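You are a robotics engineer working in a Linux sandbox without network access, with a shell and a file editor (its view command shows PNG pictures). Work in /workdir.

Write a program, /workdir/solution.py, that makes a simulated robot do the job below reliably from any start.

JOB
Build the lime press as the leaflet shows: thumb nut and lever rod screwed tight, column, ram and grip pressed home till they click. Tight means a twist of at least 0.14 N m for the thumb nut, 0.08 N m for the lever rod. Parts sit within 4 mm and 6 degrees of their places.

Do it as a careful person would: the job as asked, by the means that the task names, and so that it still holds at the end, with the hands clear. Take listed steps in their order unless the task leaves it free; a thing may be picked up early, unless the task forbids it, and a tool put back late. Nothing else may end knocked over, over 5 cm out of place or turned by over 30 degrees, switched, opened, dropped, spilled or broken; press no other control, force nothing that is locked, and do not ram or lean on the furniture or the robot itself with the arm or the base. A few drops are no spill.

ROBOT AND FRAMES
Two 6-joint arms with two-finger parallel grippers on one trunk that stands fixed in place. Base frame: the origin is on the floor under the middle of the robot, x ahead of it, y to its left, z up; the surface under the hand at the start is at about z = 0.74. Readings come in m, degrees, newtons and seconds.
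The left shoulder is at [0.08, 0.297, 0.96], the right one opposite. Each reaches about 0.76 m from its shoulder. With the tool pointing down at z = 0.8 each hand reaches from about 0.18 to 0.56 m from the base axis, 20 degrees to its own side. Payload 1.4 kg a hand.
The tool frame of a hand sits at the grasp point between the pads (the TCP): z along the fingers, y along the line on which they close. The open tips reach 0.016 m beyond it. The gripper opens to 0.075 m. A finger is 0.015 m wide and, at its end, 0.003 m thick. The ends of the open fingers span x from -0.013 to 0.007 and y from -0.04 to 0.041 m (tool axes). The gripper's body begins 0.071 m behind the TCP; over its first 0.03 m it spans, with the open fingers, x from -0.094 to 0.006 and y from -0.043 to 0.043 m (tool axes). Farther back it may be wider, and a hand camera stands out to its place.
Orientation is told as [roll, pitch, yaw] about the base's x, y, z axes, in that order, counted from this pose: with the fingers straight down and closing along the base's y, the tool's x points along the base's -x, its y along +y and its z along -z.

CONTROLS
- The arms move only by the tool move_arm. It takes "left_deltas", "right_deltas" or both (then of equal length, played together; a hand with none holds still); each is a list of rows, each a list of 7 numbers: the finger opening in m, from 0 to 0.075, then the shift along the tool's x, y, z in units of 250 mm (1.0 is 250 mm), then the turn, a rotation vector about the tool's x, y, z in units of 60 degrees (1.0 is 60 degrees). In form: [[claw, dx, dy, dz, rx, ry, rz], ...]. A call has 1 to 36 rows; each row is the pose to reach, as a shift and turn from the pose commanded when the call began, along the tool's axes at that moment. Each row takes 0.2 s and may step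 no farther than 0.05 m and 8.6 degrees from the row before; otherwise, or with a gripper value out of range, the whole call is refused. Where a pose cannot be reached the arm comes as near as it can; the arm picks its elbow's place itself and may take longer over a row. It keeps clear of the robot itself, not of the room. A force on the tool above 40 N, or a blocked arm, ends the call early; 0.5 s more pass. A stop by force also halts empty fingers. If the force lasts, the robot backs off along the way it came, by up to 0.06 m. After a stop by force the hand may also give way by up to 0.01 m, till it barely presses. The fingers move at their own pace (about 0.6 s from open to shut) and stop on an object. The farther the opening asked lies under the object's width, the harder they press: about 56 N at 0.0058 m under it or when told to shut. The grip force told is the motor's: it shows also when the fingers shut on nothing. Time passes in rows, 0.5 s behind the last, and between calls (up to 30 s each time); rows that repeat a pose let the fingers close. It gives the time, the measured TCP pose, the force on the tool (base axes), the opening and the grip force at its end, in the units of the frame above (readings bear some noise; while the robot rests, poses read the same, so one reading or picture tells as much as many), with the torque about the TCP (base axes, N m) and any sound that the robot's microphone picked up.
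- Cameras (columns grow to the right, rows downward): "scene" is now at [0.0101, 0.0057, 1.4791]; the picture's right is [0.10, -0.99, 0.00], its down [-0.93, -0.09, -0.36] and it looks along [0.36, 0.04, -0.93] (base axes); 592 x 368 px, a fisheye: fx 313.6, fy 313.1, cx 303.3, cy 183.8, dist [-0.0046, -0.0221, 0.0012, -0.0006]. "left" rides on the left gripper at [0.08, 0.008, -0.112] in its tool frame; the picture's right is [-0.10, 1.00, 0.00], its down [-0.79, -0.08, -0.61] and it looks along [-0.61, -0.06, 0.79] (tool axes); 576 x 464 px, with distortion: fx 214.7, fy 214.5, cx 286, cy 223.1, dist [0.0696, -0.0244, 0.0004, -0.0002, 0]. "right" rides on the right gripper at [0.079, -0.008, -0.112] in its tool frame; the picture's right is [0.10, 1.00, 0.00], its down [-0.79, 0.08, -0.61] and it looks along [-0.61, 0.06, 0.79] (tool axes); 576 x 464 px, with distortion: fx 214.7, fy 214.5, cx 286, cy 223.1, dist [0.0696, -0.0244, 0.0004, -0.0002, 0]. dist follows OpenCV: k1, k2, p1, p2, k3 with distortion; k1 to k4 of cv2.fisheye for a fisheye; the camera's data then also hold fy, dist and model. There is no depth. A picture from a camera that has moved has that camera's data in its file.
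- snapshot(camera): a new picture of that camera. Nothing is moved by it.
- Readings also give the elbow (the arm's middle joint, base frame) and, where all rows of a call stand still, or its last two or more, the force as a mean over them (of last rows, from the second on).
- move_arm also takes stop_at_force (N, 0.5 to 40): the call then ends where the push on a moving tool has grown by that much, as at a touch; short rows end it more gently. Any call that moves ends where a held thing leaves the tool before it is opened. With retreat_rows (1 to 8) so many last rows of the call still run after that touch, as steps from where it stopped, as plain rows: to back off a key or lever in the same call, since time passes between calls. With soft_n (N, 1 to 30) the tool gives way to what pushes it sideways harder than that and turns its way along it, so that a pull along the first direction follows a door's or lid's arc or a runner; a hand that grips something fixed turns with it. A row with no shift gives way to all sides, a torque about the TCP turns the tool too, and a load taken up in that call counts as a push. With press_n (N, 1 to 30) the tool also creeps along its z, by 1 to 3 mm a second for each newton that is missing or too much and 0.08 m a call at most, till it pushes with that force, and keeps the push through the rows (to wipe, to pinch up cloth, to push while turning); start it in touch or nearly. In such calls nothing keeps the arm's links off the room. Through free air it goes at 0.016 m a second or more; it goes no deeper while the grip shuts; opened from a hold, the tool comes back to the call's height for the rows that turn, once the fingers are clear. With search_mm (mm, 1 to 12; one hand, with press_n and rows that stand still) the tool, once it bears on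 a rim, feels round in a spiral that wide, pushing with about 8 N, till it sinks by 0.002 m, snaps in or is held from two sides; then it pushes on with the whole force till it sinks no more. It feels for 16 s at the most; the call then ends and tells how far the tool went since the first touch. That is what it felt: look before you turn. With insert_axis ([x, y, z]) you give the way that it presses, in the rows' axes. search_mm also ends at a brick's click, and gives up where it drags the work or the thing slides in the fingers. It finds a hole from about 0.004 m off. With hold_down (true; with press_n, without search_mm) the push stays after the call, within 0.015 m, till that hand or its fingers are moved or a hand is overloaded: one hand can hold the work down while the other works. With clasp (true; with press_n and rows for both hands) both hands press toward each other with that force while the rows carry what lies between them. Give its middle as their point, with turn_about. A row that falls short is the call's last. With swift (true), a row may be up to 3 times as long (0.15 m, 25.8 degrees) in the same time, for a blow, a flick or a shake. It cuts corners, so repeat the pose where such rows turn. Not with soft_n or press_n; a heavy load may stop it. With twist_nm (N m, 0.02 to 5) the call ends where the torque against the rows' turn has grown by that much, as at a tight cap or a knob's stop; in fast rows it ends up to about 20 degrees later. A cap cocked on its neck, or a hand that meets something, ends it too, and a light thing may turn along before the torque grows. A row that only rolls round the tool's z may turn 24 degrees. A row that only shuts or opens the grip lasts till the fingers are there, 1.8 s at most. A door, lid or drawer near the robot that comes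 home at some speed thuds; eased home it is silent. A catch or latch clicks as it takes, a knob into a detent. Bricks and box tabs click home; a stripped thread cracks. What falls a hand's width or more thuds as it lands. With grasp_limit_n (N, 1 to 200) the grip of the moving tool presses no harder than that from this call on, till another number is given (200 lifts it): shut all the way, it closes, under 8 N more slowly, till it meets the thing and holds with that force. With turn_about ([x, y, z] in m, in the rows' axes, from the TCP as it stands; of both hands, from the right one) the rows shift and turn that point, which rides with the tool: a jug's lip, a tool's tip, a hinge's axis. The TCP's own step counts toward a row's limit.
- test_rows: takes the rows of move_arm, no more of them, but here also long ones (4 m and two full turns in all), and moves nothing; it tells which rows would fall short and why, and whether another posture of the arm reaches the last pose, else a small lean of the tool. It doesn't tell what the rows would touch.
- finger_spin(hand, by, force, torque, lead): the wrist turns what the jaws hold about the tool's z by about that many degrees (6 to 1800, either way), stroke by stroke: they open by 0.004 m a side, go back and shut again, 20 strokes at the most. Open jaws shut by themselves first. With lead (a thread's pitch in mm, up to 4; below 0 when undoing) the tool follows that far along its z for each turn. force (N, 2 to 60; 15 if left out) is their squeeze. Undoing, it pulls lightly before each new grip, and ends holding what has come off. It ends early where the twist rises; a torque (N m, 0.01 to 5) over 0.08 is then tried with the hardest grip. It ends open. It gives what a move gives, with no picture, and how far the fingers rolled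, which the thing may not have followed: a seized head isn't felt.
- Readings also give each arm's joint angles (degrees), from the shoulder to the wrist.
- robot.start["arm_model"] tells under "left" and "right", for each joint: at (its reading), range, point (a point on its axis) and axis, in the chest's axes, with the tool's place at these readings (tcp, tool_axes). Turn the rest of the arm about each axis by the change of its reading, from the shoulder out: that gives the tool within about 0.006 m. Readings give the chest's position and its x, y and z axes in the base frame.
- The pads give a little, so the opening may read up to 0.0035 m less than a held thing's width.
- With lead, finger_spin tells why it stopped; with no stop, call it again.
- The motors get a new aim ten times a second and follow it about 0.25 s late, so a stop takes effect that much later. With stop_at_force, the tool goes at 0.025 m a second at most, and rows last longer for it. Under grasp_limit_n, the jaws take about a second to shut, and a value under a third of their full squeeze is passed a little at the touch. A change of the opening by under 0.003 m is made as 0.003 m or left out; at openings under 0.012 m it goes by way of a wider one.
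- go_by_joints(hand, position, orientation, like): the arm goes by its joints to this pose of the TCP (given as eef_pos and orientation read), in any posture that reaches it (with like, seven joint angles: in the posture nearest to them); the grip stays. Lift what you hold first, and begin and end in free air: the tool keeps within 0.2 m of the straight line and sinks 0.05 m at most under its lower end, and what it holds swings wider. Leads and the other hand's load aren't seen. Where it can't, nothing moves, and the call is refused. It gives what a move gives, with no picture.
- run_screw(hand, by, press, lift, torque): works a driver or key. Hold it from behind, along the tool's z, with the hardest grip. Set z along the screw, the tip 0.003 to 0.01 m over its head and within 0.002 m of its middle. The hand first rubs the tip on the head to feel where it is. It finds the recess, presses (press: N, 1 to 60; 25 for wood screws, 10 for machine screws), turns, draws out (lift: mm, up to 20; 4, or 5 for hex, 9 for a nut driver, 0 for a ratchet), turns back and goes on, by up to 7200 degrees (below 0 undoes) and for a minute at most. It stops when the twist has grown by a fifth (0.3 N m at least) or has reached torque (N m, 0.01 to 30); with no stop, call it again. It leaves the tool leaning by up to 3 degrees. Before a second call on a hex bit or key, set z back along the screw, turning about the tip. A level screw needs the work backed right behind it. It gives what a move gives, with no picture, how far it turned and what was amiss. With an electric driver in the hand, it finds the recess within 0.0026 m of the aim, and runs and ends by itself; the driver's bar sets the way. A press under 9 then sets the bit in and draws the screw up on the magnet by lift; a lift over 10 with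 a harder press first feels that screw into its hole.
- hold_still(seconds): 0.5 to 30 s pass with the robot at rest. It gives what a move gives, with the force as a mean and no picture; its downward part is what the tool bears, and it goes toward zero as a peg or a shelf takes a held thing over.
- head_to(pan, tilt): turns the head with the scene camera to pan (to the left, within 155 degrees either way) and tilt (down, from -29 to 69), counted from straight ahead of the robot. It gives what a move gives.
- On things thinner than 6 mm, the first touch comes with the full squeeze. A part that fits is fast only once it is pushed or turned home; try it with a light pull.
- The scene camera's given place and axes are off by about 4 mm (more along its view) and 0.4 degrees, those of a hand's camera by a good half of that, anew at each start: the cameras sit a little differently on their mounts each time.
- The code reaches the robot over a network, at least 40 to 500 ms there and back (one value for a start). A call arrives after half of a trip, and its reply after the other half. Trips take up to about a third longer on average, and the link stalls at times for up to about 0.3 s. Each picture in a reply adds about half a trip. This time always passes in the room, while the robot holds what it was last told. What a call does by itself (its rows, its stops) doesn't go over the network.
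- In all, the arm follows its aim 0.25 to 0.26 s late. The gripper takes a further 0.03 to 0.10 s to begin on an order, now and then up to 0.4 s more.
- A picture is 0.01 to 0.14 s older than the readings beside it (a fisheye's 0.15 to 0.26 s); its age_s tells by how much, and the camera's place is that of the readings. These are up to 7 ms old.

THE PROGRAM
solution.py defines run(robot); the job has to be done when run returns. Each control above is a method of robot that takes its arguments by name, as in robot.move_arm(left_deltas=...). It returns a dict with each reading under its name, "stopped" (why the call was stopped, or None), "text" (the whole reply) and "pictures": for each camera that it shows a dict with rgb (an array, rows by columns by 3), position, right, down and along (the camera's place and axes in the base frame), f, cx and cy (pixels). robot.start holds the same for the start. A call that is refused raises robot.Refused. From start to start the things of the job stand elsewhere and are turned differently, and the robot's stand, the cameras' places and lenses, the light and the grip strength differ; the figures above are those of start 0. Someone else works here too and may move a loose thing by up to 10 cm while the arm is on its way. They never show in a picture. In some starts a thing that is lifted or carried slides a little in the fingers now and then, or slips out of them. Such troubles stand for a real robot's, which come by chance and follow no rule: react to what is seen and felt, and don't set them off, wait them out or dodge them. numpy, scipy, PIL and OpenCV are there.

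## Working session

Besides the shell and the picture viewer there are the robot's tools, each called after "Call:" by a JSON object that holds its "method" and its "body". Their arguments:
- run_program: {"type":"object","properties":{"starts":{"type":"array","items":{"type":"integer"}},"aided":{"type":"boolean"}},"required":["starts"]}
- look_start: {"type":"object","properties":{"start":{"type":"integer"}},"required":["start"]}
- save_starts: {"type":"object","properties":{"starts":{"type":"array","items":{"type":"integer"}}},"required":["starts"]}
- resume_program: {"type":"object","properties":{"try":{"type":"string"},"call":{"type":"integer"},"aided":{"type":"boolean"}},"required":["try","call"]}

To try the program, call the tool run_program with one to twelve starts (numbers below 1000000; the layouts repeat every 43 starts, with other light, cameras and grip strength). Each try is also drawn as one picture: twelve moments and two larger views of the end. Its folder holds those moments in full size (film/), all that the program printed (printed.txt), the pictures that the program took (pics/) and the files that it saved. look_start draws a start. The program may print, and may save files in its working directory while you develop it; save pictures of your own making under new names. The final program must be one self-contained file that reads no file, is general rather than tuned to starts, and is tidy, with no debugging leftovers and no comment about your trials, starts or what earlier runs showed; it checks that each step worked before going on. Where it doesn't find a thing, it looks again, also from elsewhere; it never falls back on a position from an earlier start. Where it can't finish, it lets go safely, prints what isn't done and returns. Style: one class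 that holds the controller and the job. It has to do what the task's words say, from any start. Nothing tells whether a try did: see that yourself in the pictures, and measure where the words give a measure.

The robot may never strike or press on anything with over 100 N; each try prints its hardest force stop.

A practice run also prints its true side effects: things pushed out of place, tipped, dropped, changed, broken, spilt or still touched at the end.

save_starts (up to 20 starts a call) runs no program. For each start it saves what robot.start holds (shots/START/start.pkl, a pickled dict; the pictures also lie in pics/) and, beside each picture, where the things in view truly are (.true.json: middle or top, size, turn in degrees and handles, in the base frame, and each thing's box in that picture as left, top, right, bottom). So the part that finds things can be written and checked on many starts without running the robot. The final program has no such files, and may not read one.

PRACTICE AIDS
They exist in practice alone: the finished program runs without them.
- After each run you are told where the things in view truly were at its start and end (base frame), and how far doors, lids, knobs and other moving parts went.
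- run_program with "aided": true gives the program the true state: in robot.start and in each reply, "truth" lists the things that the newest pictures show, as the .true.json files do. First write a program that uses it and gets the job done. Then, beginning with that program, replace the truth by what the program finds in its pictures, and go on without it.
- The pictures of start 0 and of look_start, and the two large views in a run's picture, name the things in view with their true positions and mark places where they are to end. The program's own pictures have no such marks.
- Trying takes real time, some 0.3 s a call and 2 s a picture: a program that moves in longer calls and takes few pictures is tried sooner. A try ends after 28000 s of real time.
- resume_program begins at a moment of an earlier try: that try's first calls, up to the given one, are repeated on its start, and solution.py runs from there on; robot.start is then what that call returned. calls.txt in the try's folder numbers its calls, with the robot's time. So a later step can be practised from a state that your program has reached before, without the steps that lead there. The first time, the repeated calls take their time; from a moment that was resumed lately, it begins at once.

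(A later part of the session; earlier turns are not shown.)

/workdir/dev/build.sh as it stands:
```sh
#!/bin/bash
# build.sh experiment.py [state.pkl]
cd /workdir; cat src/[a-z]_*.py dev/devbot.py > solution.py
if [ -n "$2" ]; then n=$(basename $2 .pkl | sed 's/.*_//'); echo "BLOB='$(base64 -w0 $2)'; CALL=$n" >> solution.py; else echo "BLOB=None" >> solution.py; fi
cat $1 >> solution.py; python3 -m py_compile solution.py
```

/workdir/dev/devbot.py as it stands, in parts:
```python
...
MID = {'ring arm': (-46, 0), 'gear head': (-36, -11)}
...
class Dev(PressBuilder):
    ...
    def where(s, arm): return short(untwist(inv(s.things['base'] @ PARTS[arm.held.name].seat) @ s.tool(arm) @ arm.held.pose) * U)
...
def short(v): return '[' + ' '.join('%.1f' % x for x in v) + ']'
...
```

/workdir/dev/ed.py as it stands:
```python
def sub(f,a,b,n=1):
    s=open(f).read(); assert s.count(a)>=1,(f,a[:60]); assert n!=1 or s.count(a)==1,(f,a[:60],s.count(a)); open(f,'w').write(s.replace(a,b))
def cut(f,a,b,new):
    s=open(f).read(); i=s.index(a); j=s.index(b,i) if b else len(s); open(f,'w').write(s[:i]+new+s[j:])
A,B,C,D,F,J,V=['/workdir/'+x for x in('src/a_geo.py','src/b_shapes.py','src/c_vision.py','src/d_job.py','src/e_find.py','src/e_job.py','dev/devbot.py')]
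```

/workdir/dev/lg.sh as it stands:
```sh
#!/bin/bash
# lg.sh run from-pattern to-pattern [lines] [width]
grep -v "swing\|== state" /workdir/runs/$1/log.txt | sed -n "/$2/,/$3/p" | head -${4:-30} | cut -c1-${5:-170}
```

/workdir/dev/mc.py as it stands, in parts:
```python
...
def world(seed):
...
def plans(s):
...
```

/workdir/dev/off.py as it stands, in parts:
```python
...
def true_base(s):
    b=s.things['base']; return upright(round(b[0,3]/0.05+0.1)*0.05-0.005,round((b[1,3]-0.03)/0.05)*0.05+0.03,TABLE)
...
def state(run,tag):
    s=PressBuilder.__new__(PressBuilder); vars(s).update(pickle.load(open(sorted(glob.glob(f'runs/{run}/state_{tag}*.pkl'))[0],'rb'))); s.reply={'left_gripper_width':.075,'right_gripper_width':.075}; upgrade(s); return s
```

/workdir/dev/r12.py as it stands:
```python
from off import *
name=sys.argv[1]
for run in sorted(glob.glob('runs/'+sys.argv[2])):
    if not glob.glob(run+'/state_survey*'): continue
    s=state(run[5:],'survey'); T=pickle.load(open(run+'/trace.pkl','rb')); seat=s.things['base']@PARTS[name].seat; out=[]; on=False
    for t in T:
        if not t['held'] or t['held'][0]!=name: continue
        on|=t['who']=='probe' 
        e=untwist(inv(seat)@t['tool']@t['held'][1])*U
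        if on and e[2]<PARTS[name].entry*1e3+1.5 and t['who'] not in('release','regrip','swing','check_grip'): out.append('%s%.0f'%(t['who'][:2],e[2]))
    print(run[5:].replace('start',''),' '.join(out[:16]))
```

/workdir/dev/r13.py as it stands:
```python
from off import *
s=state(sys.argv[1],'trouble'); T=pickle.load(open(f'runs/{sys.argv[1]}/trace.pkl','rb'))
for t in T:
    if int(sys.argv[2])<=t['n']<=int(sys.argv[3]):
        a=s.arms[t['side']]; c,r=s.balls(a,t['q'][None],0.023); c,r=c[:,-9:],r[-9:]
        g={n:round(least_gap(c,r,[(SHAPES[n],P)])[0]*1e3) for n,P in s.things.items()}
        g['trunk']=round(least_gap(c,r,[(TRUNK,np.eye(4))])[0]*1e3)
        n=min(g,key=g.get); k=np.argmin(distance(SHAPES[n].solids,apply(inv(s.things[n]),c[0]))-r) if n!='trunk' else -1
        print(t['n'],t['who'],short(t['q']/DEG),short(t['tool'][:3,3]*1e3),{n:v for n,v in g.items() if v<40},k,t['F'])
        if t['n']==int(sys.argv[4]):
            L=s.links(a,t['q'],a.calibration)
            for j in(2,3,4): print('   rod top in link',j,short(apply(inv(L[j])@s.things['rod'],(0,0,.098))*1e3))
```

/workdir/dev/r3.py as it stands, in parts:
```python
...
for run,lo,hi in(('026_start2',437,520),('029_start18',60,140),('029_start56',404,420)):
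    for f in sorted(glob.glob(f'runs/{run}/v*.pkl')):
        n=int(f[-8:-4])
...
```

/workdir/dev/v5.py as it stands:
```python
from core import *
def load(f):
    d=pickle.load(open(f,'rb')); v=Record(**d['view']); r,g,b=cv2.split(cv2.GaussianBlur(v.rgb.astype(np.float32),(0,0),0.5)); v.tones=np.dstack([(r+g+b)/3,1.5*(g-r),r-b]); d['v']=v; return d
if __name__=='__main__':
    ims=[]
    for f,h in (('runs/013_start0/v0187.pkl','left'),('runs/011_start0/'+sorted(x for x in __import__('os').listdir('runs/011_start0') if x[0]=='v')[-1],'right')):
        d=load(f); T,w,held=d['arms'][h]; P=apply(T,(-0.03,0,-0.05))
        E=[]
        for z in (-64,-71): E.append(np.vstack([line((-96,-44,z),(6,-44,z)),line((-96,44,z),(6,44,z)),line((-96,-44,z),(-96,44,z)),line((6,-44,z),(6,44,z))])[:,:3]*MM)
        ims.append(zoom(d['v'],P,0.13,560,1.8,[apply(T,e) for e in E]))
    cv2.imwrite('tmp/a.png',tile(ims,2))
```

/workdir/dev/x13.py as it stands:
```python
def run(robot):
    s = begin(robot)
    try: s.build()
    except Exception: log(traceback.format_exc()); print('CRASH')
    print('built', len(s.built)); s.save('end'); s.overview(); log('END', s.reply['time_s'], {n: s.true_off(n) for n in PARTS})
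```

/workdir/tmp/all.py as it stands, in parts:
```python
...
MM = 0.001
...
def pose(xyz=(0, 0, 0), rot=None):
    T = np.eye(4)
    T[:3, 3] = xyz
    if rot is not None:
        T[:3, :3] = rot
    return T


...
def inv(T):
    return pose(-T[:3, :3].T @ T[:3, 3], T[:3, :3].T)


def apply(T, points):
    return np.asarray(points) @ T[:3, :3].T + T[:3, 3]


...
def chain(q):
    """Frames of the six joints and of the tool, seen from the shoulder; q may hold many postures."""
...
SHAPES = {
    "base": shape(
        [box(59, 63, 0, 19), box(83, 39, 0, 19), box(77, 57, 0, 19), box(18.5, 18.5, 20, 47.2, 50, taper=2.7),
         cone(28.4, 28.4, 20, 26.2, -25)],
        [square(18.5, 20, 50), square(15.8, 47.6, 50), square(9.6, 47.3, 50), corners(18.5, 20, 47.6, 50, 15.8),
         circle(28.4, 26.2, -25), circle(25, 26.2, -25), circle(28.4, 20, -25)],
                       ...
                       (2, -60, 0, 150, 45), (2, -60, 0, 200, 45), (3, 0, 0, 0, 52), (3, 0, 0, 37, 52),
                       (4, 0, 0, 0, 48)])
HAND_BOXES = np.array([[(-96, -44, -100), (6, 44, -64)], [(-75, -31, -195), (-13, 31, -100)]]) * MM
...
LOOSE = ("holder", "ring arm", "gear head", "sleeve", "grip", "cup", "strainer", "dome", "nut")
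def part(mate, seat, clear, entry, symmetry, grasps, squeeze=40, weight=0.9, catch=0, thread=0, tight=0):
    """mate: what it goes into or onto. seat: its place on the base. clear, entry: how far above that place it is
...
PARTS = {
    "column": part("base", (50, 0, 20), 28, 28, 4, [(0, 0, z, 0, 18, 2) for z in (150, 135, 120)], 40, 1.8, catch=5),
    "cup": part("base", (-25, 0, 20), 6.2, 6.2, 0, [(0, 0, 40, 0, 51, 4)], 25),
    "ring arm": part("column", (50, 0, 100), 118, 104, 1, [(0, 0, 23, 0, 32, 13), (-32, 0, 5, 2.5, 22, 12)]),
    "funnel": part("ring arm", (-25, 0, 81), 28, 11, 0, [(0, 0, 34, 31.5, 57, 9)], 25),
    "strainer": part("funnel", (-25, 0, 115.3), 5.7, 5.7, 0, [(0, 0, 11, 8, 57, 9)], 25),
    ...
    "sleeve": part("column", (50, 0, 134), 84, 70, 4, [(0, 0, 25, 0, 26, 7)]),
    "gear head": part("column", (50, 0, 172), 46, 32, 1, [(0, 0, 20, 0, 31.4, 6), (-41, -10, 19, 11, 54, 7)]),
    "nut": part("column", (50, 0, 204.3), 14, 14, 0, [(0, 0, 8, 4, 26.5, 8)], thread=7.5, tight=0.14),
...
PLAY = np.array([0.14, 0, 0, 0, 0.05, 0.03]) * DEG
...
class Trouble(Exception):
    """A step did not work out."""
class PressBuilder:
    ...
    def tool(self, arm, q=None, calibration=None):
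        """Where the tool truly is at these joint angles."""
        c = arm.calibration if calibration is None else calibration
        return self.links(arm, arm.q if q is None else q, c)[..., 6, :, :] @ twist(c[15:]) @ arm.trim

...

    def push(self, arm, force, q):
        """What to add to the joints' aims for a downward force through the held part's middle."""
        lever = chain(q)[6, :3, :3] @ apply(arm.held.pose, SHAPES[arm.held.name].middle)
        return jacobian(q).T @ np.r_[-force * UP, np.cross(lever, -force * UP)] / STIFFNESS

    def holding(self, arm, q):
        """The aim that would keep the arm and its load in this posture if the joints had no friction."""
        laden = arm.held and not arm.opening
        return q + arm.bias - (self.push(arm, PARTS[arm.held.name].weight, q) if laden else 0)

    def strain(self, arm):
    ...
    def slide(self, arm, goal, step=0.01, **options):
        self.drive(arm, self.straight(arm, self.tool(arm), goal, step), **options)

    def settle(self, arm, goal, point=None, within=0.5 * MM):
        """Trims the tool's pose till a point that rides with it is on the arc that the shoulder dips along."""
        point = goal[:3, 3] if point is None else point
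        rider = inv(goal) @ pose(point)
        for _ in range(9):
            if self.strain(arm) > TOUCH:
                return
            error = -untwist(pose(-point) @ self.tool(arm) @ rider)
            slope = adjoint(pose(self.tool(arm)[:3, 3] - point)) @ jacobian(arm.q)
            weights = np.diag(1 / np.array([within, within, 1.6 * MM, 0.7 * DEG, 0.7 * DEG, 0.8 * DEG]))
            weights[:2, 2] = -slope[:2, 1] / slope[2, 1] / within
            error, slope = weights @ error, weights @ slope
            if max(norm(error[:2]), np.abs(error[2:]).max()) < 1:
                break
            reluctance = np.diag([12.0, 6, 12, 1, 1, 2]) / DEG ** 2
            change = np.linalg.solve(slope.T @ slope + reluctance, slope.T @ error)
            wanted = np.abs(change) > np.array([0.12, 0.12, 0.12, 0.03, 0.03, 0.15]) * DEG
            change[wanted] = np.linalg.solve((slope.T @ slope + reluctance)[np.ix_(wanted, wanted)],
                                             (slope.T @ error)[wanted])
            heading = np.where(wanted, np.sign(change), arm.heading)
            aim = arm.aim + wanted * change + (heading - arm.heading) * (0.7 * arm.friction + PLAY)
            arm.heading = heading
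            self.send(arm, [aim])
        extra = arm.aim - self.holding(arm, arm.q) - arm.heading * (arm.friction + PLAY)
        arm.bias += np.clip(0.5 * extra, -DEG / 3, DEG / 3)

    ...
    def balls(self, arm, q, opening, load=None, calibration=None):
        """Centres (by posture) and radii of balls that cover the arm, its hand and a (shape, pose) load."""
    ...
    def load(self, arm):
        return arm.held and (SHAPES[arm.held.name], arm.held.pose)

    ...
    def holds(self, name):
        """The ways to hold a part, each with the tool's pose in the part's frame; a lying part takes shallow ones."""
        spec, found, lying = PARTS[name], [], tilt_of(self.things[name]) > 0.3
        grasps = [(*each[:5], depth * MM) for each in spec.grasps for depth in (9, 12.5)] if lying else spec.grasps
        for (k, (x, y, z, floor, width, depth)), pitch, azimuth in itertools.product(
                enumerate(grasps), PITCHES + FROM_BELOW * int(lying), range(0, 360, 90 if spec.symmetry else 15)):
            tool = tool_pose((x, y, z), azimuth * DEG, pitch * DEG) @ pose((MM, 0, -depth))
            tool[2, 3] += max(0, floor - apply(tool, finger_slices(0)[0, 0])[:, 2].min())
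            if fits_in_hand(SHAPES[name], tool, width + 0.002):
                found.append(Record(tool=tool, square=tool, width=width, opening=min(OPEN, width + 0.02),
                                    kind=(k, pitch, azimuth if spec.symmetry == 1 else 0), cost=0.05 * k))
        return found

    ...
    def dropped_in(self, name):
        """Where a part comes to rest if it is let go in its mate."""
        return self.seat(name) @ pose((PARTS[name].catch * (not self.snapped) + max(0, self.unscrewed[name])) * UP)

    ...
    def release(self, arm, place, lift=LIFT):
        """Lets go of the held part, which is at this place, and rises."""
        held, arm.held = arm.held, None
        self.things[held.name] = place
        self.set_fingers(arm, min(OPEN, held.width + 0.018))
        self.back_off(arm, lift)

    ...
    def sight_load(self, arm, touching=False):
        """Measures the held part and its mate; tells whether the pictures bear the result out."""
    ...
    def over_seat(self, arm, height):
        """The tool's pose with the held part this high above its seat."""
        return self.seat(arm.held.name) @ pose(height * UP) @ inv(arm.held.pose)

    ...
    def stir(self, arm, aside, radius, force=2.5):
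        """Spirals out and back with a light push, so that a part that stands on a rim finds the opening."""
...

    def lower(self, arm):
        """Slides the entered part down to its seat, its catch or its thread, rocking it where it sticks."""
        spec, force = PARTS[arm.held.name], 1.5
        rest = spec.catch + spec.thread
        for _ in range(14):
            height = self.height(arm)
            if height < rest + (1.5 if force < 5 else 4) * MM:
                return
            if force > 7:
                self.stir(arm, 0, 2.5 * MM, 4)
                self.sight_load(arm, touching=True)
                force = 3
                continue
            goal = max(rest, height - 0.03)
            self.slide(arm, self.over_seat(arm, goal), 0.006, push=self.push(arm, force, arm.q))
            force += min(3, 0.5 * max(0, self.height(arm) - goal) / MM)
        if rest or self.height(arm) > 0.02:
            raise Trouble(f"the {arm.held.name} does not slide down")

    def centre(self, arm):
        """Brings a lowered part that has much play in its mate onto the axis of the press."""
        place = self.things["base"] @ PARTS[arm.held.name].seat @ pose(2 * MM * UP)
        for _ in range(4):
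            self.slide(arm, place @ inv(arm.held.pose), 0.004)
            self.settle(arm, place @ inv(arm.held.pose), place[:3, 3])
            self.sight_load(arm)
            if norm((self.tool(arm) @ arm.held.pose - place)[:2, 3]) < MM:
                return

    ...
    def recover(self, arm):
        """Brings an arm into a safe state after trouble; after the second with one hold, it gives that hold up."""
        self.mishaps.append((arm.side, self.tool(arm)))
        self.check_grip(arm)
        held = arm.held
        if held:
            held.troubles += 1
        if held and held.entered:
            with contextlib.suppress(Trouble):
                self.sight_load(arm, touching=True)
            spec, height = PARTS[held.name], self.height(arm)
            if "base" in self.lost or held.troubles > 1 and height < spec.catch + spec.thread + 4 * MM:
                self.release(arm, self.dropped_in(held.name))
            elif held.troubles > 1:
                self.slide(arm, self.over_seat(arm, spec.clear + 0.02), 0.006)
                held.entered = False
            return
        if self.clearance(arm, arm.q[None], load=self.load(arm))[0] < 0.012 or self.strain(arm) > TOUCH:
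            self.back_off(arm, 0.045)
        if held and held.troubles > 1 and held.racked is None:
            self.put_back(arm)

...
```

```bash
cd /workdir; export OMP_NUM_THREADS=1 OPENBLAS_NUM_THREADS=1; cat dev/off.py; dev/lg.sh 030_start54 "--- dome" "--- sleeve" 20 190; cat > dev/r14.py <<'E'
from off import *
run=sys.argv[1]
s=state(run,'survey')
for f in sorted(glob.glob(f'runs/{run}/v*.pkl')):
    n=int(f[-8:-4])
    if int(sys.argv[2])<=n<=int(sys.argv[3]):
        d=pickle.load(open(f,'rb')); out=[]
        for k in sys.argv[4:]:
            k=k.replace('_',' '); t=d['truth'].get(k)
            if t: out.append('%s %s tilt %s'%(k,short((inv(s.true_base() @ PARTS[k].seat) @ np.r_[t['centre'], 1])[:3] * 1e3 - (*MID.get(k, (0, 0)), SHAPES[k].size[2] * 500)),t['tilt']))
        print(n,*out)
E
python3 dev/r14.py 030_start54 500 600 dome ram gear_head | awk 'NR%2==0'
```

```text
"""offline access to logged views with the state at their time"""
from v5 import *
import copy, collections, os
exec(open('/workdir/dev/devbot.py').read().replace("open('log.txt', 'w')","open('/dev/null','w')"))
def upgrade(s):
    s.handled=getattr(s,'handled',set())
    if hasattr(s,'lost'): return
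    s.lost=set(); s.bench=s.things.get('base'); s.racked={n:IN_HOLDER[n] for n in s.racked}; s.built={n:inv(s.bench)@s.things[n] for n in s.built}
    for a in s.arms.values():
        if getattr(a,'held',None): a.held.taken=a.held.pose
def case(f):
    d=load(f); s=PressBuilder.__new__(PressBuilder); vars(s).update(d['state']); s.reply=d['widths']; d['s']=s; upgrade(s); d['f']=f[5:-4]
    if d['side']!='scene': d['v'].arm=s.arms[d['side']]
    return d
def cases(pattern,why=''):
    for f in sorted(glob.glob(f'runs/{pattern}/v*.pkl')):
        d=pickle.load(open(f,'rb'))
        if why in d.get('why',''): yield case(f)
def true_base(s):
    b=s.things['base']; return upright(round(b[0,3]/0.05+0.1)*0.05-0.005,round((b[1,3]-0.03)/0.05)*0.05+0.03,TABLE)
def err(d,n,T=None):
    s=d['s']; t=d['truth'].get(n)
    if t is None: return None
    T=s.places()[n] if T is None else T
    return (apply(inv(s.things['base'])@T,SHAPES[n].middle)-apply(inv(true_base(s)),t['centre']))*1e3
def state(run,tag):
    s=PressBuilder.__new__(PressBuilder); vars(s).update(pickle.load(open(sorted(glob.glob(f'runs/{run}/state_{tag}*.pkl'))[0],'rb'))); s.reply={'left_gripper_width':.075,'right_gripper_width':.075}; upgrade(s); return s
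--- dome  right (0, 25, 0) score 5.3 stop None cpu 0.3 t 474.7
   part 218 dome error [-1.3 -1.2 -0.0] -> [-0.8 -1.0 -0.2] P0/0 do49/124
   load 228  est [1.8 -2.3 44.3 0.5 0.9 0.0] true [1.4 -2.0 44.6] yaw 159 tilt 1 ba54/305 ba53/376 do63/98 do58/81 st51/119 st44/102 worth 0.62
   load 231  est [-1.6 -0.6 29.9 0.7 1.2 0.0] true [-2.6 0.0 30.6] yaw 159 tilt 1 ba57/295 ba54/384 do63/98 do57/74 st47/120 st51/102 worth 0.60
   probe 234 [-1.3 -1.6 3.0 0.4 0.2 0.2] F [1.3, 0.5, -0.1] w 0.0183
   load 236 touch est [-1.3 -1.8 3.3 0.3 0.3 0.2] true [-2.6 -1.0 3.6] yaw 159 tilt 0 ba58/292 ba54/388 do62/55 do47/28 st41/130 st42/72 worth 0.53
   stir 237 [-3.0 -2.4 -0.9 -0.2 0.6 0.0] F [-1.3, -2.3, -0.1] w 0.0183
   load 239 touch est [-2.9 -2.4 -0.8 -0.3 0.6 -0.0] true [-3.6 -2.0 -0.4] yaw 158 tilt 1 ba56/290 ba54/392 do60/53 do48/27 st46/136 st50/65 worth 0.53
   lowered 239 [-2.9 -2.4 -0.8 -0.3 0.6 -0.0] F [-1.3, -2.3, -0.1] w 0.0183
   load 247  est [-0.7 0.4 3.3 -0.2 -0.0 0.3] true [-1.6 1.0 3.6] yaw 159 tilt 1 ba58/292 ba53/393 do60/55 do53/29 st55/74 st48/56 worth 0.55
   centred 247 [-0.7 0.4 3.3 -0.2 -0.0 0.3] F [-0.6, -1.4, 0.2] w 0.0183
   seated dome True [-0.7 1.5 -1.1 0.3 -0.8 0.3] true [-1.6 2.0 -0.4] yaw 158 tilt 1 P53/404 do54/81 P50/431 do47/86 P54/399 do55/83 P50/431 do46/86
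--- sleeve  left (0, 35, 0) score 5.1 stop None cpu 0.1 t 542.9Traceback (most recent call last):
  File "/workdir/dev/r14.py", line 10, in <module>
    if t: out.append('%s %s tilt %s'%(k,short((inv(s.true_base() @ PARTS[k].seat) @ np.r_[t['centre'], 1])[:3] * 1e3 - (*MID.get(k, (0, 0)), SHAPES[k].size[2] * 500)),t['tilt']))
                                                   ^^^^^^^^^^^
AttributeError: 'PressBuilder' object has no attribute 'true_base'
```

```bash
cd /workdir; export OMP_NUM_THREADS=1 OPENBLAS_NUM_THREADS=1; sed -i 's/s.true_base()/true_base(s)/' dev/r14.py; python3 dev/r14.py 030_start54 500 600 dome ram gear_head | awk 'NR%2==0'; python3 dev/r12.py ram "0[23]*" | tail -45 | cut -c1-110
```

```text
502 dome [-1.6 2.0 -0.4] tilt 1 ram [-1.0 1.0 82.0] tilt 2 gear head [-0.0 0.0 -1.0] tilt 2
505 dome [-1.6 2.0 -0.4] tilt 1 ram [-4.0 -3.0 65.0] tilt 2 gear head [-0.0 0.0 -1.0] tilt 2
516 dome [-1.6 2.0 -1.4] tilt 1 ram [-1.0 -1.0 11.0] tilt 3 gear head [-0.0 0.0 -1.0] tilt 2
521 dome [-1.6 2.0 -1.4] tilt 1 ram [-1.0 -1.0 11.0] tilt 1 gear head [-0.0 0.0 -1.0] tilt 2
526 dome [-1.6 2.0 -1.4] tilt 1 ram [0.0 -1.0 11.0] tilt 1 gear head [-0.0 0.0 -1.0] tilt 2
531 dome [-1.6 2.0 -1.4] tilt 1 ram [-1.0 -1.0 11.0] tilt 1 gear head [-0.0 0.0 -1.0] tilt 2
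535 dome [-0.6 2.0 -1.4] tilt 1 ram [-1.0 -1.0 11.0] tilt 3 gear head [-0.0 0.0 -1.0] tilt 2
540 dome [-0.6 2.0 -1.4] tilt 2 ram [-1.0 -1.0 11.0] tilt 2 gear head [-0.0 0.0 -1.0] tilt 2
545 dome [-0.6 2.0 -1.4] tilt 1 ram [-1.0 -1.0 11.0] tilt 1 gear head [-0.0 0.0 -1.0] tilt 2
550 dome [-0.6 2.0 -1.4] tilt 1 ram [-1.0 -1.0 11.0] tilt 1 gear head [-0.0 0.0 -1.0] tilt 2
555 dome [-0.6 2.0 -1.4] tilt 1 ram [0.0 -1.0 11.0] tilt 1 gear head [-0.0 0.0 -1.0] tilt 2
560 dome [-0.6 2.0 -1.4] tilt 2 ram [-1.0 -2.0 11.0] tilt 2 gear head [-0.0 0.0 -1.0] tilt 2
565 dome [-0.6 2.0 -0.4] tilt 1 ram [-3.0 -3.0 82.0] tilt 1 gear head [-0.0 0.0 -1.0] tilt 2
568 dome [-0.6 2.0 -0.4] tilt 1 ram [-2.0 -3.0 66.0] tilt 2 gear head [-0.0 0.0 -1.0] tilt 2
590 dome [0.4 -1.0 -0.4] tilt 1 ram [0.0 -1.0 0.0] tilt 1 gear head [-0.0 0.0 -1.0] tilt 2
598 dome [0.4 -1.0 -0.4] tilt 1 ram [0.0 -1.0 0.0] tilt 1 gear head [-0.0 0.0 -1.0] tilt 2Traceback (most recent call last):
  File "/workdir/dev/r12.py", line 5, in <module>
    s=state(run[5:],'survey'); T=pickle.load(open(run+'/trace.pkl','rb')); seat=s.things['base']@PARTS[name].seat; out=[]; on=False
                                             ~~~~^^^^^^^^^^^^^^^^^^^^^^^
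FileNotFoundError: [Errno 2] No such file or directory: 'runs/023_start0/trace.pkl'
```

```bash
cd /workdir; export OMP_NUM_THREADS=1 OPENBLAS_NUM_THREADS=1; dev/lg.sh 030_start44 "--- grip" "END" 30 200; python3 dev/r13.py 030_start44 $(grep -m1 '!!! trouble' runs/030_start44/log.txt | awk '{print $3-6, $3+12, 0}') | cut -c1-170; cat dev/mc.py
```

```text
--- grip  left (0, 240, 0) score 2.7 stop [279.7 302.5 750.8 -68.0 68.0 70.1] cpu 9.1 t 1203.0
   part 598 grip error [0.3 -0.6 -0.4] -> [-0.5 -0.9 -0.5] P0/0 gr86/77 P0/0 gr53/77
   >> 610 ['the left forearm leant on something, up to 9 N']
   >> 611 ['the left forearm leant on something, up to 9 N']
!!! trouble 611 the left arm fell short: it touched something
   >> 612 ['the left forearm leant on something, up to 5 N']
   >> 613 ['the left forearm leant on something, up to 5 N']
!!! trouble 613 the left arm cannot reach that far
   >> 614 ['the left forearm leant on something, up to 4 N']
   >> 615 ['the left forearm leant on something, up to 4 N']
!!! trouble 615 the left arm cannot reach that far
!!! trouble 616 the left arm cannot reach that far
   put down 632 grip
--- grip  left (0, 240, 0) score 2.7 stop [376.6 333.9 750.8 -68.0 68.0 70.1] cpu 7.6 t 1297.1
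   part 634 grip error [1.5 -5.9 -0.5] -> [0.1 -1.8 -0.5] P0/0 gr83/77 P0/0 gr46/77
   put down 660 grip
--- grip  left (0, 65, 0) score 4.2 stop None cpu 0.6 t 1353.4
   part 663 grip error [-2.0 0.6 -0.4] -> [-1.8 -0.0 -0.5] P0/0 gr84/79 P0/0 gr53/85
   load 673  est [1.4 -2.4 74.3 -2.5 -4.6 0.1] true [0.0 -2.0 74.8] yaw -85 tilt 6 ba0/0 ba56/370 gr52/45 gr82/47 ro67/54 ro59/116 worth 0.68
   load 676  est [-0.0 -1.1 55.5 -1.0 -3.1 0.2] true [-2.0 -2.0 56.8] yaw -85 tilt 3 ba51/106 ba56/372 gr54/44 gr84/51 ro62/87 ro59/116 worth 0.70
   probe 680 [-1.5 0.9 36.8 0.2 -1.8 0.4] F [-1.4, 0.6, 0.4] w 0.0231
   press 3.5 681 [-2.7 1.8 28.7 1.1 -0.7 0.3] F [1.6, 0.5, 1.5] w 0.0235
   lowered 684 [-0.5 0.3 10.1 -0.1 -2.5 0.1] F [-1.9, 2.0, 8.4] w 0.0235
   press 9 686 [-1.3 1.0 5.8 0.4 -2.1 -0.1] F [0.0, 0.4, 9.1] w 0.0235
   >> 687 ['heard: snap']
   press 14 687 [-3.8 2.8 -6.3 2.0 -0.6 -0.7] F [0.7, -1.4, 12.7] w 0.0235
   press 0 688 [-1.0 1.8 -1.8 1.4 -1.4 -0.6] F [-0.7, -1.0, 0.0] w 0.0235
   seated grip True [-1.5 0.2 -1.0 0.6 -1.4 -0.6] true [-3.0 -1.0 -0.3] yaw -87 tilt 2 P51/257 gr77/84 P55/424 gr77/84 P52/247 gr78/84 P55/427 gr77/84
END 1424.8 {'column': '[0.0 0.0 -0.0] yaw 0 tilt 0', 'cup': '[-1.0 0.0 0.0] yaw 18 tilt 0', 'ring arm': '[0.0 0.0 -1.0] yaw 0 tilt 1', 'funnel': '[1.0 -1.0 0.0] yaw -47 tilt 1', 'strainer': '[1.0 -1.0
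606 travel [-24.0 21.4 136.2 38.5 -31.3 61.2] [280.1 330.1 815.8] {} 6 [-1.8, 0.9, 0.6]
607 slide [-24.1 25.6 137.1 33.6 -31.1 61.2] [279.1 330.0 795.6] {'ram': 37} 6 [1.6, 0.6, 0.7]
608 put_down [-24.1 25.9 137.0 33.5 -30.7 61.1] [278.2 329.3 793.8] {'ram': 37} 6 [0.4, -0.2, 0.9]
609 slide [-24.1 26.4 137.4 32.0 -30.9 61.1] [279.5 329.3 790.7] {'ram': 37} 6 [-0.3, 0.1, 2.1]
611 slide [-24.2 26.8 137.2 31.5 -30.9 61.1] [281.2 328.4 789.0] {'ram': 36} 6 [-0.2, 0.2, -0.3]
613 check_grip [-24.2 26.8 137.2 31.5 -30.9 61.1] [281.2 328.4 789.0] {'ram': 36} 6 [0.5, -0.4, -0.8]
615 check_grip [-24.2 26.8 137.2 31.5 -30.9 61.1] [281.2 328.4 789.0] {'ram': 36} 6 [0.1, 0.5, -0.5]
616 check_grip [-24.2 26.8 137.2 31.5 -30.9 61.1] [281.2 328.4 789.0] {'ram': 36} 6 [-1.2, 0.2, -0.4]
617 check_grip [-24.2 26.8 137.2 31.5 -30.9 61.1] [281.2 328.4 789.0] {'ram': 36} 6 [0.0, -0.1, -0.7]
620 travel [-45.3 40.0 101.4 46.9 30.7 -77.1] [221.2 -35.0 818.5] {} 8 [0.5, -0.2, 0.8]
621 slide [-45.3 42.9 102.0 43.6 30.7 -77.2] [221.1 -34.7 797.7] {} 8 [0.0, 0.6, 0.0]
622 put_down [-45.5 43.4 101.9 44.0 30.2 -77.2] [219.0 -33.0 794.5] {} 8 [0.3, 1.1, 0.5]
623 slide [-45.5 44.1 101.9 43.3 30.1 -77.1] [219.4 -33.1 789.6] {'strainer': 38} 8 [0.2, 0.6, 1.0]
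"""planner on shuffled layouts"""
from off import *
def world(seed):
    rnd=np.random.default_rng(seed); runs=sorted({f.split('/')[1] for f in glob.glob('runs/02[89]_*/state_survey*')})
    s=state(runs[seed%len(runs)],'survey'); names=list(LOOSE[1:]); s.clutter=s.clutter[:1]
    if any(n not in s.things for n in names): return None
    spots=[apply(s.things[n],SHAPES[n].middle) for n in names]
    for _ in range(200):
        for n in names: s.things.pop(n,0)
        for n,k in zip(names,rnd.permutation(8)):
            for _ in range(10):
                p=spots[k][:2]+rnd.normal(0,(0.006,0.02)); p[0]=max(p[0],.205)
                T=upright(*p,0,rnd.uniform(0,6.28))@resting_poses(SHAPES[n],PARTS[n].symmetry)[n=='grip']
                if min(distance(f.solids,apply(inv(P)@T,SHAPES[n].skin)).min() for f,P in s.bodies())>0.025: s.things[n]=T; break
            else: break
        else: return s
def plans(s):
    out=[]
    for n in PARTS:
        if n not in s.racked:
            b=s.plan(n,True)
            if b: s.things[n]=b.rest
    for n in PARTS:
        if n not in s.racked:
            b=s.plan(n); c=apply(s.things[n],SHAPES[n].middle)*1e3; T=s.things[n]
            yaw=np.arctan2(T[1,2],T[0,2]) if n=='grip' else yaw_of(T)
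            if b.score<0 or not np.allclose(b.take.tool,b.take.square): out.append('%s(%d,%d,%d) %.1f %s'%(n,c[0],c[1],yaw/DEG,b.score,(b.take.kind,short(untwist(T@b.take.tool@inv(T@b.take.square))[3:]/DEG),b.stop is not None) if np.isfinite(b.score) else ''))
        s.things[n]=s.seat(n); s.built[n]=PARTS[n].seat; s.racked.pop(n,0)
    return out
if __name__=='__main__':
    for seed in (range(int(sys.argv[1]),int(sys.argv[2])) if len(sys.argv)==3 else map(int,sys.argv[1:])):
        s=world(seed)
        if s:
            o=plans(s)
            if o: print(seed,'base',short(s.things['base'][:2,3]*1e3),'; '.join(o),flush=True)
```

```bash
cd /workdir; export OMP_NUM_THREADS=1 OPENBLAS_NUM_THREADS=1; cat > dev/e31.py <<'E'
from ed import *
sub(B,"""                       (4, 0, 0, 0, 48)])""","""                       (3, -50, 0, 74, 38), (4, 0, 0, 0, 48)])""")
sub(D,'''    def push(self, arm, force, q):
        """What to add to the joints' aims for a downward force through the held part's middle."""
        lever = chain(q)[6, :3, :3] @ apply(arm.held.pose, SHAPES[arm.held.name].middle)
''','''    def push(self, arm, force, q, point=(0, 0, 0)):
        """What to add to the joints' aims for a downward force through a point of the held part."""
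        lever = chain(q)[6, :3, :3] @ apply(arm.held.pose, point)
''')
sub(D,'''        laden = arm.held and not arm.opening
        return q + arm.bias - (self.push(arm, PARTS[arm.held.name].weight, q) if laden else 0)
''','''        if not arm.held or arm.opening:
            return q + arm.bias
        return q + arm.bias - self.push(arm, PARTS[arm.held.name].weight, q, SHAPES[arm.held.name].middle)
''')
sub(D,'''        rider = inv(goal) @ pose(point)
''','''        rider, lead = inv(goal) @ pose(point), 0.7 * arm.friction + PLAY
''')
sub(D,'''            aim = arm.aim + wanted * change + (heading - arm.heading) * (0.7 * arm.friction + PLAY)
            arm.heading = heading
''','''            aim = arm.aim + wanted * change + (heading - arm.heading) * lead
            arm.heading, lead = heading, np.where(heading * arm.heading < 0, 0.7 * lead, lead)
''')
sub(D,'''[(0, 0, 23, 0, 32, 13), (-32, 0, 5, 2.5, 22, 12)]),''','''[(0, 0, 23, 0, 32, 13), (-32, 0, 5, 2.5, 22, 12)], 60),''')
sub(D,'''[(0, 0, 20, 0, 31.4, 6), (-41, -10, 19, 11, 54, 7)]),''','''[(0, 0, 20, 0, 31.4, 6), (-41, -10, 19, 11, 54, 7)], 60),''')
sub(J,"cost=0.05 * k))","cost=0.05 * k + 4 * abs(x)))")
cut(J,"    def lower(self, arm):","    def centre(",'''    def lower(self, arm):
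        """Slides the entered part down to its seat, its catch or its thread, easing it where it sticks."""
        spec, force = PARTS[arm.held.name], 1.5
        rest = spec.catch + spec.thread
        for _ in range(16):
            height = self.height(arm)
            if height < rest + (1.5 if force < 5 else 4) * MM:
                return
            if force > 7:
                self.sight_load(arm, touching=True)
                self.slide(arm, self.over_seat(arm, max(rest, self.height(arm)) + 2 * MM), 0.004)
                self.stir(arm, 0, 2.5 * MM, 3.5)
                force = 3
                continue
            goal = max(rest, height - (0.012 if spec.entry - height < 0.025 else 0.03))
            self.slide(arm, self.over_seat(arm, goal), 0.006, push=self.push(arm, force, arm.q))
            force += 0.6 * max(0, self.height(arm) - goal) / MM
        if rest or self.height(arm) > 0.02:
            raise Trouble(f"the {arm.held.name} does not slide down")

''')
sub(J,'''            if "base" in self.lost or held.troubles > 1 and height < spec.catch + spec.thread + 4 * MM:
                self.release(arm, self.dropped_in(held.name))
            elif held.troubles > 1:
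''','''            if "base" in self.lost or held.troubles > 1 and height < spec.catch + spec.thread + 4 * MM:
                self.release(arm, self.dropped_in(held.name))
            elif held.troubles > 2 and height < spec.entry - 8 * MM:
                self.release(arm, self.tool(arm) @ held.pose)
            elif held.troubles > 1:
''')
E
python3 dev/e31.py; sed -i 's/c\[:,-9:\],r\[-9:\]/c[:,-10:],r[-10:]/' dev/r13.py; python3 dev/r12.py "gear head" "030*" | cut -c1-120;  python3 dev/r12.py "ring arm" "030*" | cut -c1-120; grep -h -e "--- gear head" -e "--- ring arm" runs/030*/log.txt | cut -c1-60 | sort | uniq -c | sort -rn | head -40; head -5 dev/v5.py
```

```text
030_18 pr27 st20 sl-1
030_19 pr33 pr29 pr27 st13 sl0 sl-0
030_44 pr27 sl-1
030_45 pr31 pr24 sl2 sl0 sl-0
030_46 pr28 st21 sl-1
030_47 pr25 sl-0
030_51 pr25 sl-0
030_52 pr28 pr19 sl0
030_54 pr24 sl2 sl-2
030_57 pr26 sl-3
030_60 pr32 pr33 pr32 pr33 pr32 pr32 pr31 pr30 pr29 st19 sl5 sl3 sl2 sl-0
030_7 pr31 pr33 pr24 sl14 sl12 st13 sl13 sl12 st14 sl14 sl13 st15
030_18 pr100 pr94 sl59 sl27 sl-0
030_19 pr100 pr97 sl96 sl83 st65 sl27 sl0 sl0
030_44 pr101 pr92 sl60 sl28 sl-0
030_45 pr103 pr104 pr100 pr95 sl65 sl59 sl26 sl-3
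030_46 pr99 st92 sl58 sl25 sl0
030_47 pr98 sl93 sl84 st86 sl85 sl83 st73 sl35 sl3 sl-1
030_51 pr99 st88 sl53 sl20 sl-1
030_52 pr99 st88 sl53 sl19 sl-1
030_54 pr99 st89 sl56 sl23 sl-2
030_57 pr105 pr98 sl84 sl80 st82 sl56 sl19 sl7 sl5 st8 sl7 sl7 st9 sl8 sl7 st9
030_60 pr104 pr98 st89 sl52 sl17 sl-0
030_7 pr104 pr101 pr93 sl62 sl32 sl1 sl-0
      5 --- ring arm  left (1, 45, 0) score 4.7 stop None cpu 0.1 t 
      3 --- gear head  left (1, 35, 0) score 5.5 stop None cpu 0.1 t
      3 --- gear head  left (1, 25, 0) score 5.8 stop None cpu 0.1 t
      1 --- ring arm  right (1, 45, 0) score 4.7 stop None cpu 0.1 t
      1 --- ring arm  right (1, 45, 0) score 4.0 stop None cpu 0.1 t
      1 --- ring arm  left (1, 45, 0) score 4.5 stop None cpu 0.1 t 
      1 --- ring arm  left (1, 35, 0) score 3.6 stop None cpu 0.1 t 
      1 --- ring arm  left (1, 35, 0) score 3.0 stop None cpu 0.1 t 
      1 --- ring arm  left (0, 45, 270) score 3.4 stop None cpu 0.1 
      1 --- ring arm  left (0, 45, 270) score 3.2 stop [342.6 350.9 
      1 --- ring arm  left (0, 45, 0) score 3.7 stop None cpu 0.1 t 
      1 --- ring arm  left (0, 35, 90) score 3.2 stop [357.5 369.1 7
      1 --- ring arm  left (0, 35, 270) score 3.2 stop [330.8 449.5 
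      1 --- ring arm  left (0, 25, 90) score 3.2 stop [553.0 428.2 7
      1 --- ring arm  left (0, 25, 0) score 3.2 stop [388.0 288.5 74
      1 --- ring arm  left (0, 15, 90) score 3.2 stop [521.1 244.0 7
      1 --- ring arm  left (0, 15, 90) score 3.2 stop [388.4 472.7 7
      1 --- ring arm  left (0, 0, 90) score 3.2 stop [485.2 199.0 74
      1 --- ring arm  left (0, -30, 270) score 1.7 stop [451.3 480.8
      1 --- gear head  right (1, 35, 0) score 5.5 stop None cpu 0.1 
      1 --- gear head  right (0, 45, 0) score 4.7 stop None cpu 0.1 
      1 --- gear head  left (1, 45, 0) score 5.0 stop None cpu 0.1 t
      1 --- gear head  left (1, 35, 0) score 5.1 stop None cpu 0.1 t
      1 --- gear head  left (1, 35, 0) score 4.5 stop None cpu 0.1 t
      1 --- gear head  left (1, 25, 0) score 5.7 stop None cpu 0.1 t
      1 --- gear head  left (1, 25, 0) score 5.5 stop None cpu 0.1 t
      1 --- gear head  left (1, 15, 180) score 4.3 stop [298.0 292.2
      1 --- gear head  left (1, 0, 180) score 4.2 stop [277.5 316.5 
      1 --- gear head  left (1, 0, 180) score 4.0 stop [467.8 277.7 
      1 --- gear head  left (1, 0, 180) score 4.0 stop [395.1 234.1 
from core import *
def load(f):
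    d=pickle.load(open(f,'rb')); v=Record(**d['view']); r,g,b=cv2.split(cv2.GaussianBlur(v.rgb.astype(np.float32),(0,0),0.5)); v.tones=np.dstack([(r+g+b)/3,1.5*(g-r),r-b]); d['v']=v; return d
if __name__=='__main__':
    ims=[]
```

```bash
cd /workdir; export OMP_NUM_THREADS=1 OPENBLAS_NUM_THREADS=1; cat dev/core.py | head -8; dev/build.sh dev/x13.py; (python3 dev/mc.py 0 40 > tmp/mc_a.txt 2>&1 &) ; timeout 500 python3 dev/mc.py 40 80 > tmp/mc_b.txt 2>&1; cat tmp/mc_a.txt tmp/mc_b.txt | cut -c1-170
```

```text
"""loads the src files into one namespace"""
import glob,pickle,sys,time
_src=''.join(open(_f).read() for _f in sorted(glob.glob('/workdir/src/[a-z]_*.py'))); open('/workdir/tmp/all.py','w').write(_src); exec(compile(_src,'/workdir/tmp/all.py','exec'))
np.set_printoptions(precision=3,suppress=True,linewidth=200)
def tile(ims,n):
    h=max(i.shape[0] for i in ims); w=max(i.shape[1] for i in ims)
    ims=[np.pad(i,((0,h-i.shape[0]),(0,w-i.shape[1]),(0,0))) for i in ims]
    while len(ims)%n: ims.append(ims[0]*0)
7 base [406.7 -22.8] strainer(222,168,57) -inf ; gear head(627,-362,168) 3.2 ((1, 25, 180), '[0.0 -0.0 -12.0]', True)
9 base [397.0 131.2] sleeve(210,123,-73) -0.0 ((0, -22, 0), '[0.0 0.0 24.0]', True)
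17 base [502.5 83.1] gear head(672,324,91) 0.2 ((1, 45, 0), '[-2.2 -11.9 -23.9]', False)
19 base [395.0 -15.3] grip(223,353,-136) 1.1 ((1, 255, 0), '[-0.0 0.0 -12.0]', True)
30 base [406.7 -22.8] gear head(619,-332,90) 3.6 ((0, 35, 0), '[0.0 -0.0 -12.0]', False)
41 base [406.7 -22.8] ring arm(232,34,121) -inf 
45 base [492.6 73.2] ring arm(719,-231,-73) 2.0 ((0, 45, 90), '[0.0 0.0 -12.0]', True)
52 base [395.9 135.8] ring arm(230,158,143) -1.8 ((0, -30, 180), '[11.0 -5.1 23.9]', True)
55 base [397.0 131.2] ring arm(214,143,-141) -inf 
64 base [406.7 -22.8] sleeve(222,190,-14) -0.3 ((0, -30, 0), '[-11.6 3.0 0.0]', True)
66 base [396.7 130.6] grip(215,119,-176) -inf 
68 base [492.6 73.2] ring arm(724,-236,-170) 2.4 ((0, 45, 180), '[-0.0 -0.0 24.0]', True)
74 base [502.6 83.1] gear head(646,73,92) 1.1 ((0, 45, 180), '[-0.0 0.0 24.0]', True)
78 base [397.0 131.2] gear head(213,130,89) -1.7 ((1, -12, 180), '[-2.4 11.9 23.9]', True)
```

```bash
cd /workdir; export OMP_NUM_THREADS=1 OPENBLAS_NUM_THREADS=1; cat > dev/mc2.py <<'E'
from mc import *
import core
g=PressBuilder.balls.__globals__
g['LINK_BALLS']=np.delete(g['LINK_BALLS'],8,0)
for seed in map(int,sys.argv[1:]):
    s=world(seed); print(seed,plans(s),flush=True)
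E
python3 dev/mc2.py 7 41 55 66 | cut -c1-200; cat > dev/r15.py <<'E'
from off import *
seen=set()
for f in sorted(glob.glob('runs/0[23][089]_*/state_survey*')):
    run=f.split('/')[1]; k=int(run.split('start')[1])
    s=state(run,'survey')
    o=['%s(%d,%d)'%(n,*(apply(s.things[n],SHAPES[n].middle)[:2]*1e3)) for n in LOOSE if n in s.things and apply(s.things[n],SHAPES[n].middle)[0]<0.26]
    print(k%43,k,short(s.things['base'][:2,3]*1e3),*o)
E
python3 dev/r15.py | sort -n
```

```text
7 ['strainer(222,168,57) -inf ', "gear head(627,-362,168) 3.2 ((1, 25, 180), '[0.0 -0.0 -12.0]', True)"]
41 ['ring arm(232,34,121) -inf ']
55 ['ring arm(214,143,-141) -inf ']
66 ['grip(215,119,-176) -inf ']
1 44 [395.3 132.2] grip(220,-33) cup(233,206)
2 45 [439.9 -64.6]
2 45 [440.1 -65.0]
2 45 [440.4 -64.6]
3 46 [394.4 127.9] sleeve(205,231) grip(251,-173) cup(226,89) strainer(255,328)
4 4 [399.4 75.8]
4 47 [397.3 78.0]
5 48 [452.6 -23.1]
5 48 [452.7 -23.0]
6 6 [396.7 130.6] cup(215,117) strainer(243,283)
6 6 [397.0 131.2] cup(216,119) strainer(245,287)
7 7 [492.6 73.2]
7 7 [493.5 72.9]
8 51 [502.5 83.1]
8 51 [502.6 83.1]
8 51 [502.6 83.1]
9 52 [502.5 138.1]
10 10 [394.3 -21.7] grip(250,-333) cup(235,114) nut(249,-69)
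10 10 [394.3 -21.8] grip(247,-330) cup(236,115) nut(249,-68)
11 11 [395.2 25.5] nut(232,-98)
11 54 [398.4 40.3] nut(234,-82)
12 55 [395.9 135.8] cup(228,145)
13 56 [406.7 -22.8] gear head(232,56) strainer(230,204)
13 56 [406.7 -22.8] gear head(232,57) strainer(230,204)
14 57 [500.2 132.4]
15 15 [500.1 -18.0]
16 59 [395.0 -15.3] cup(219,-119) strainer(227,313) nut(224,32)
16 59 [395.0 -15.3] cup(220,-119) strainer(227,313) nut(224,32)
17 60 [442.9 -14.6] dome(254,-315)
17 60 [443.2 -14.5] dome(254,-316)
17 60 [443.2 -14.5] dome(255,-315)
18 18 [391.3 80.3] ring arm(217,265) nut(209,-169)
18 18 [391.3 80.3] ring arm(217,265) nut(209,-169)
19 19 [501.9 -70.8]
19 19 [501.9 -70.8]
```

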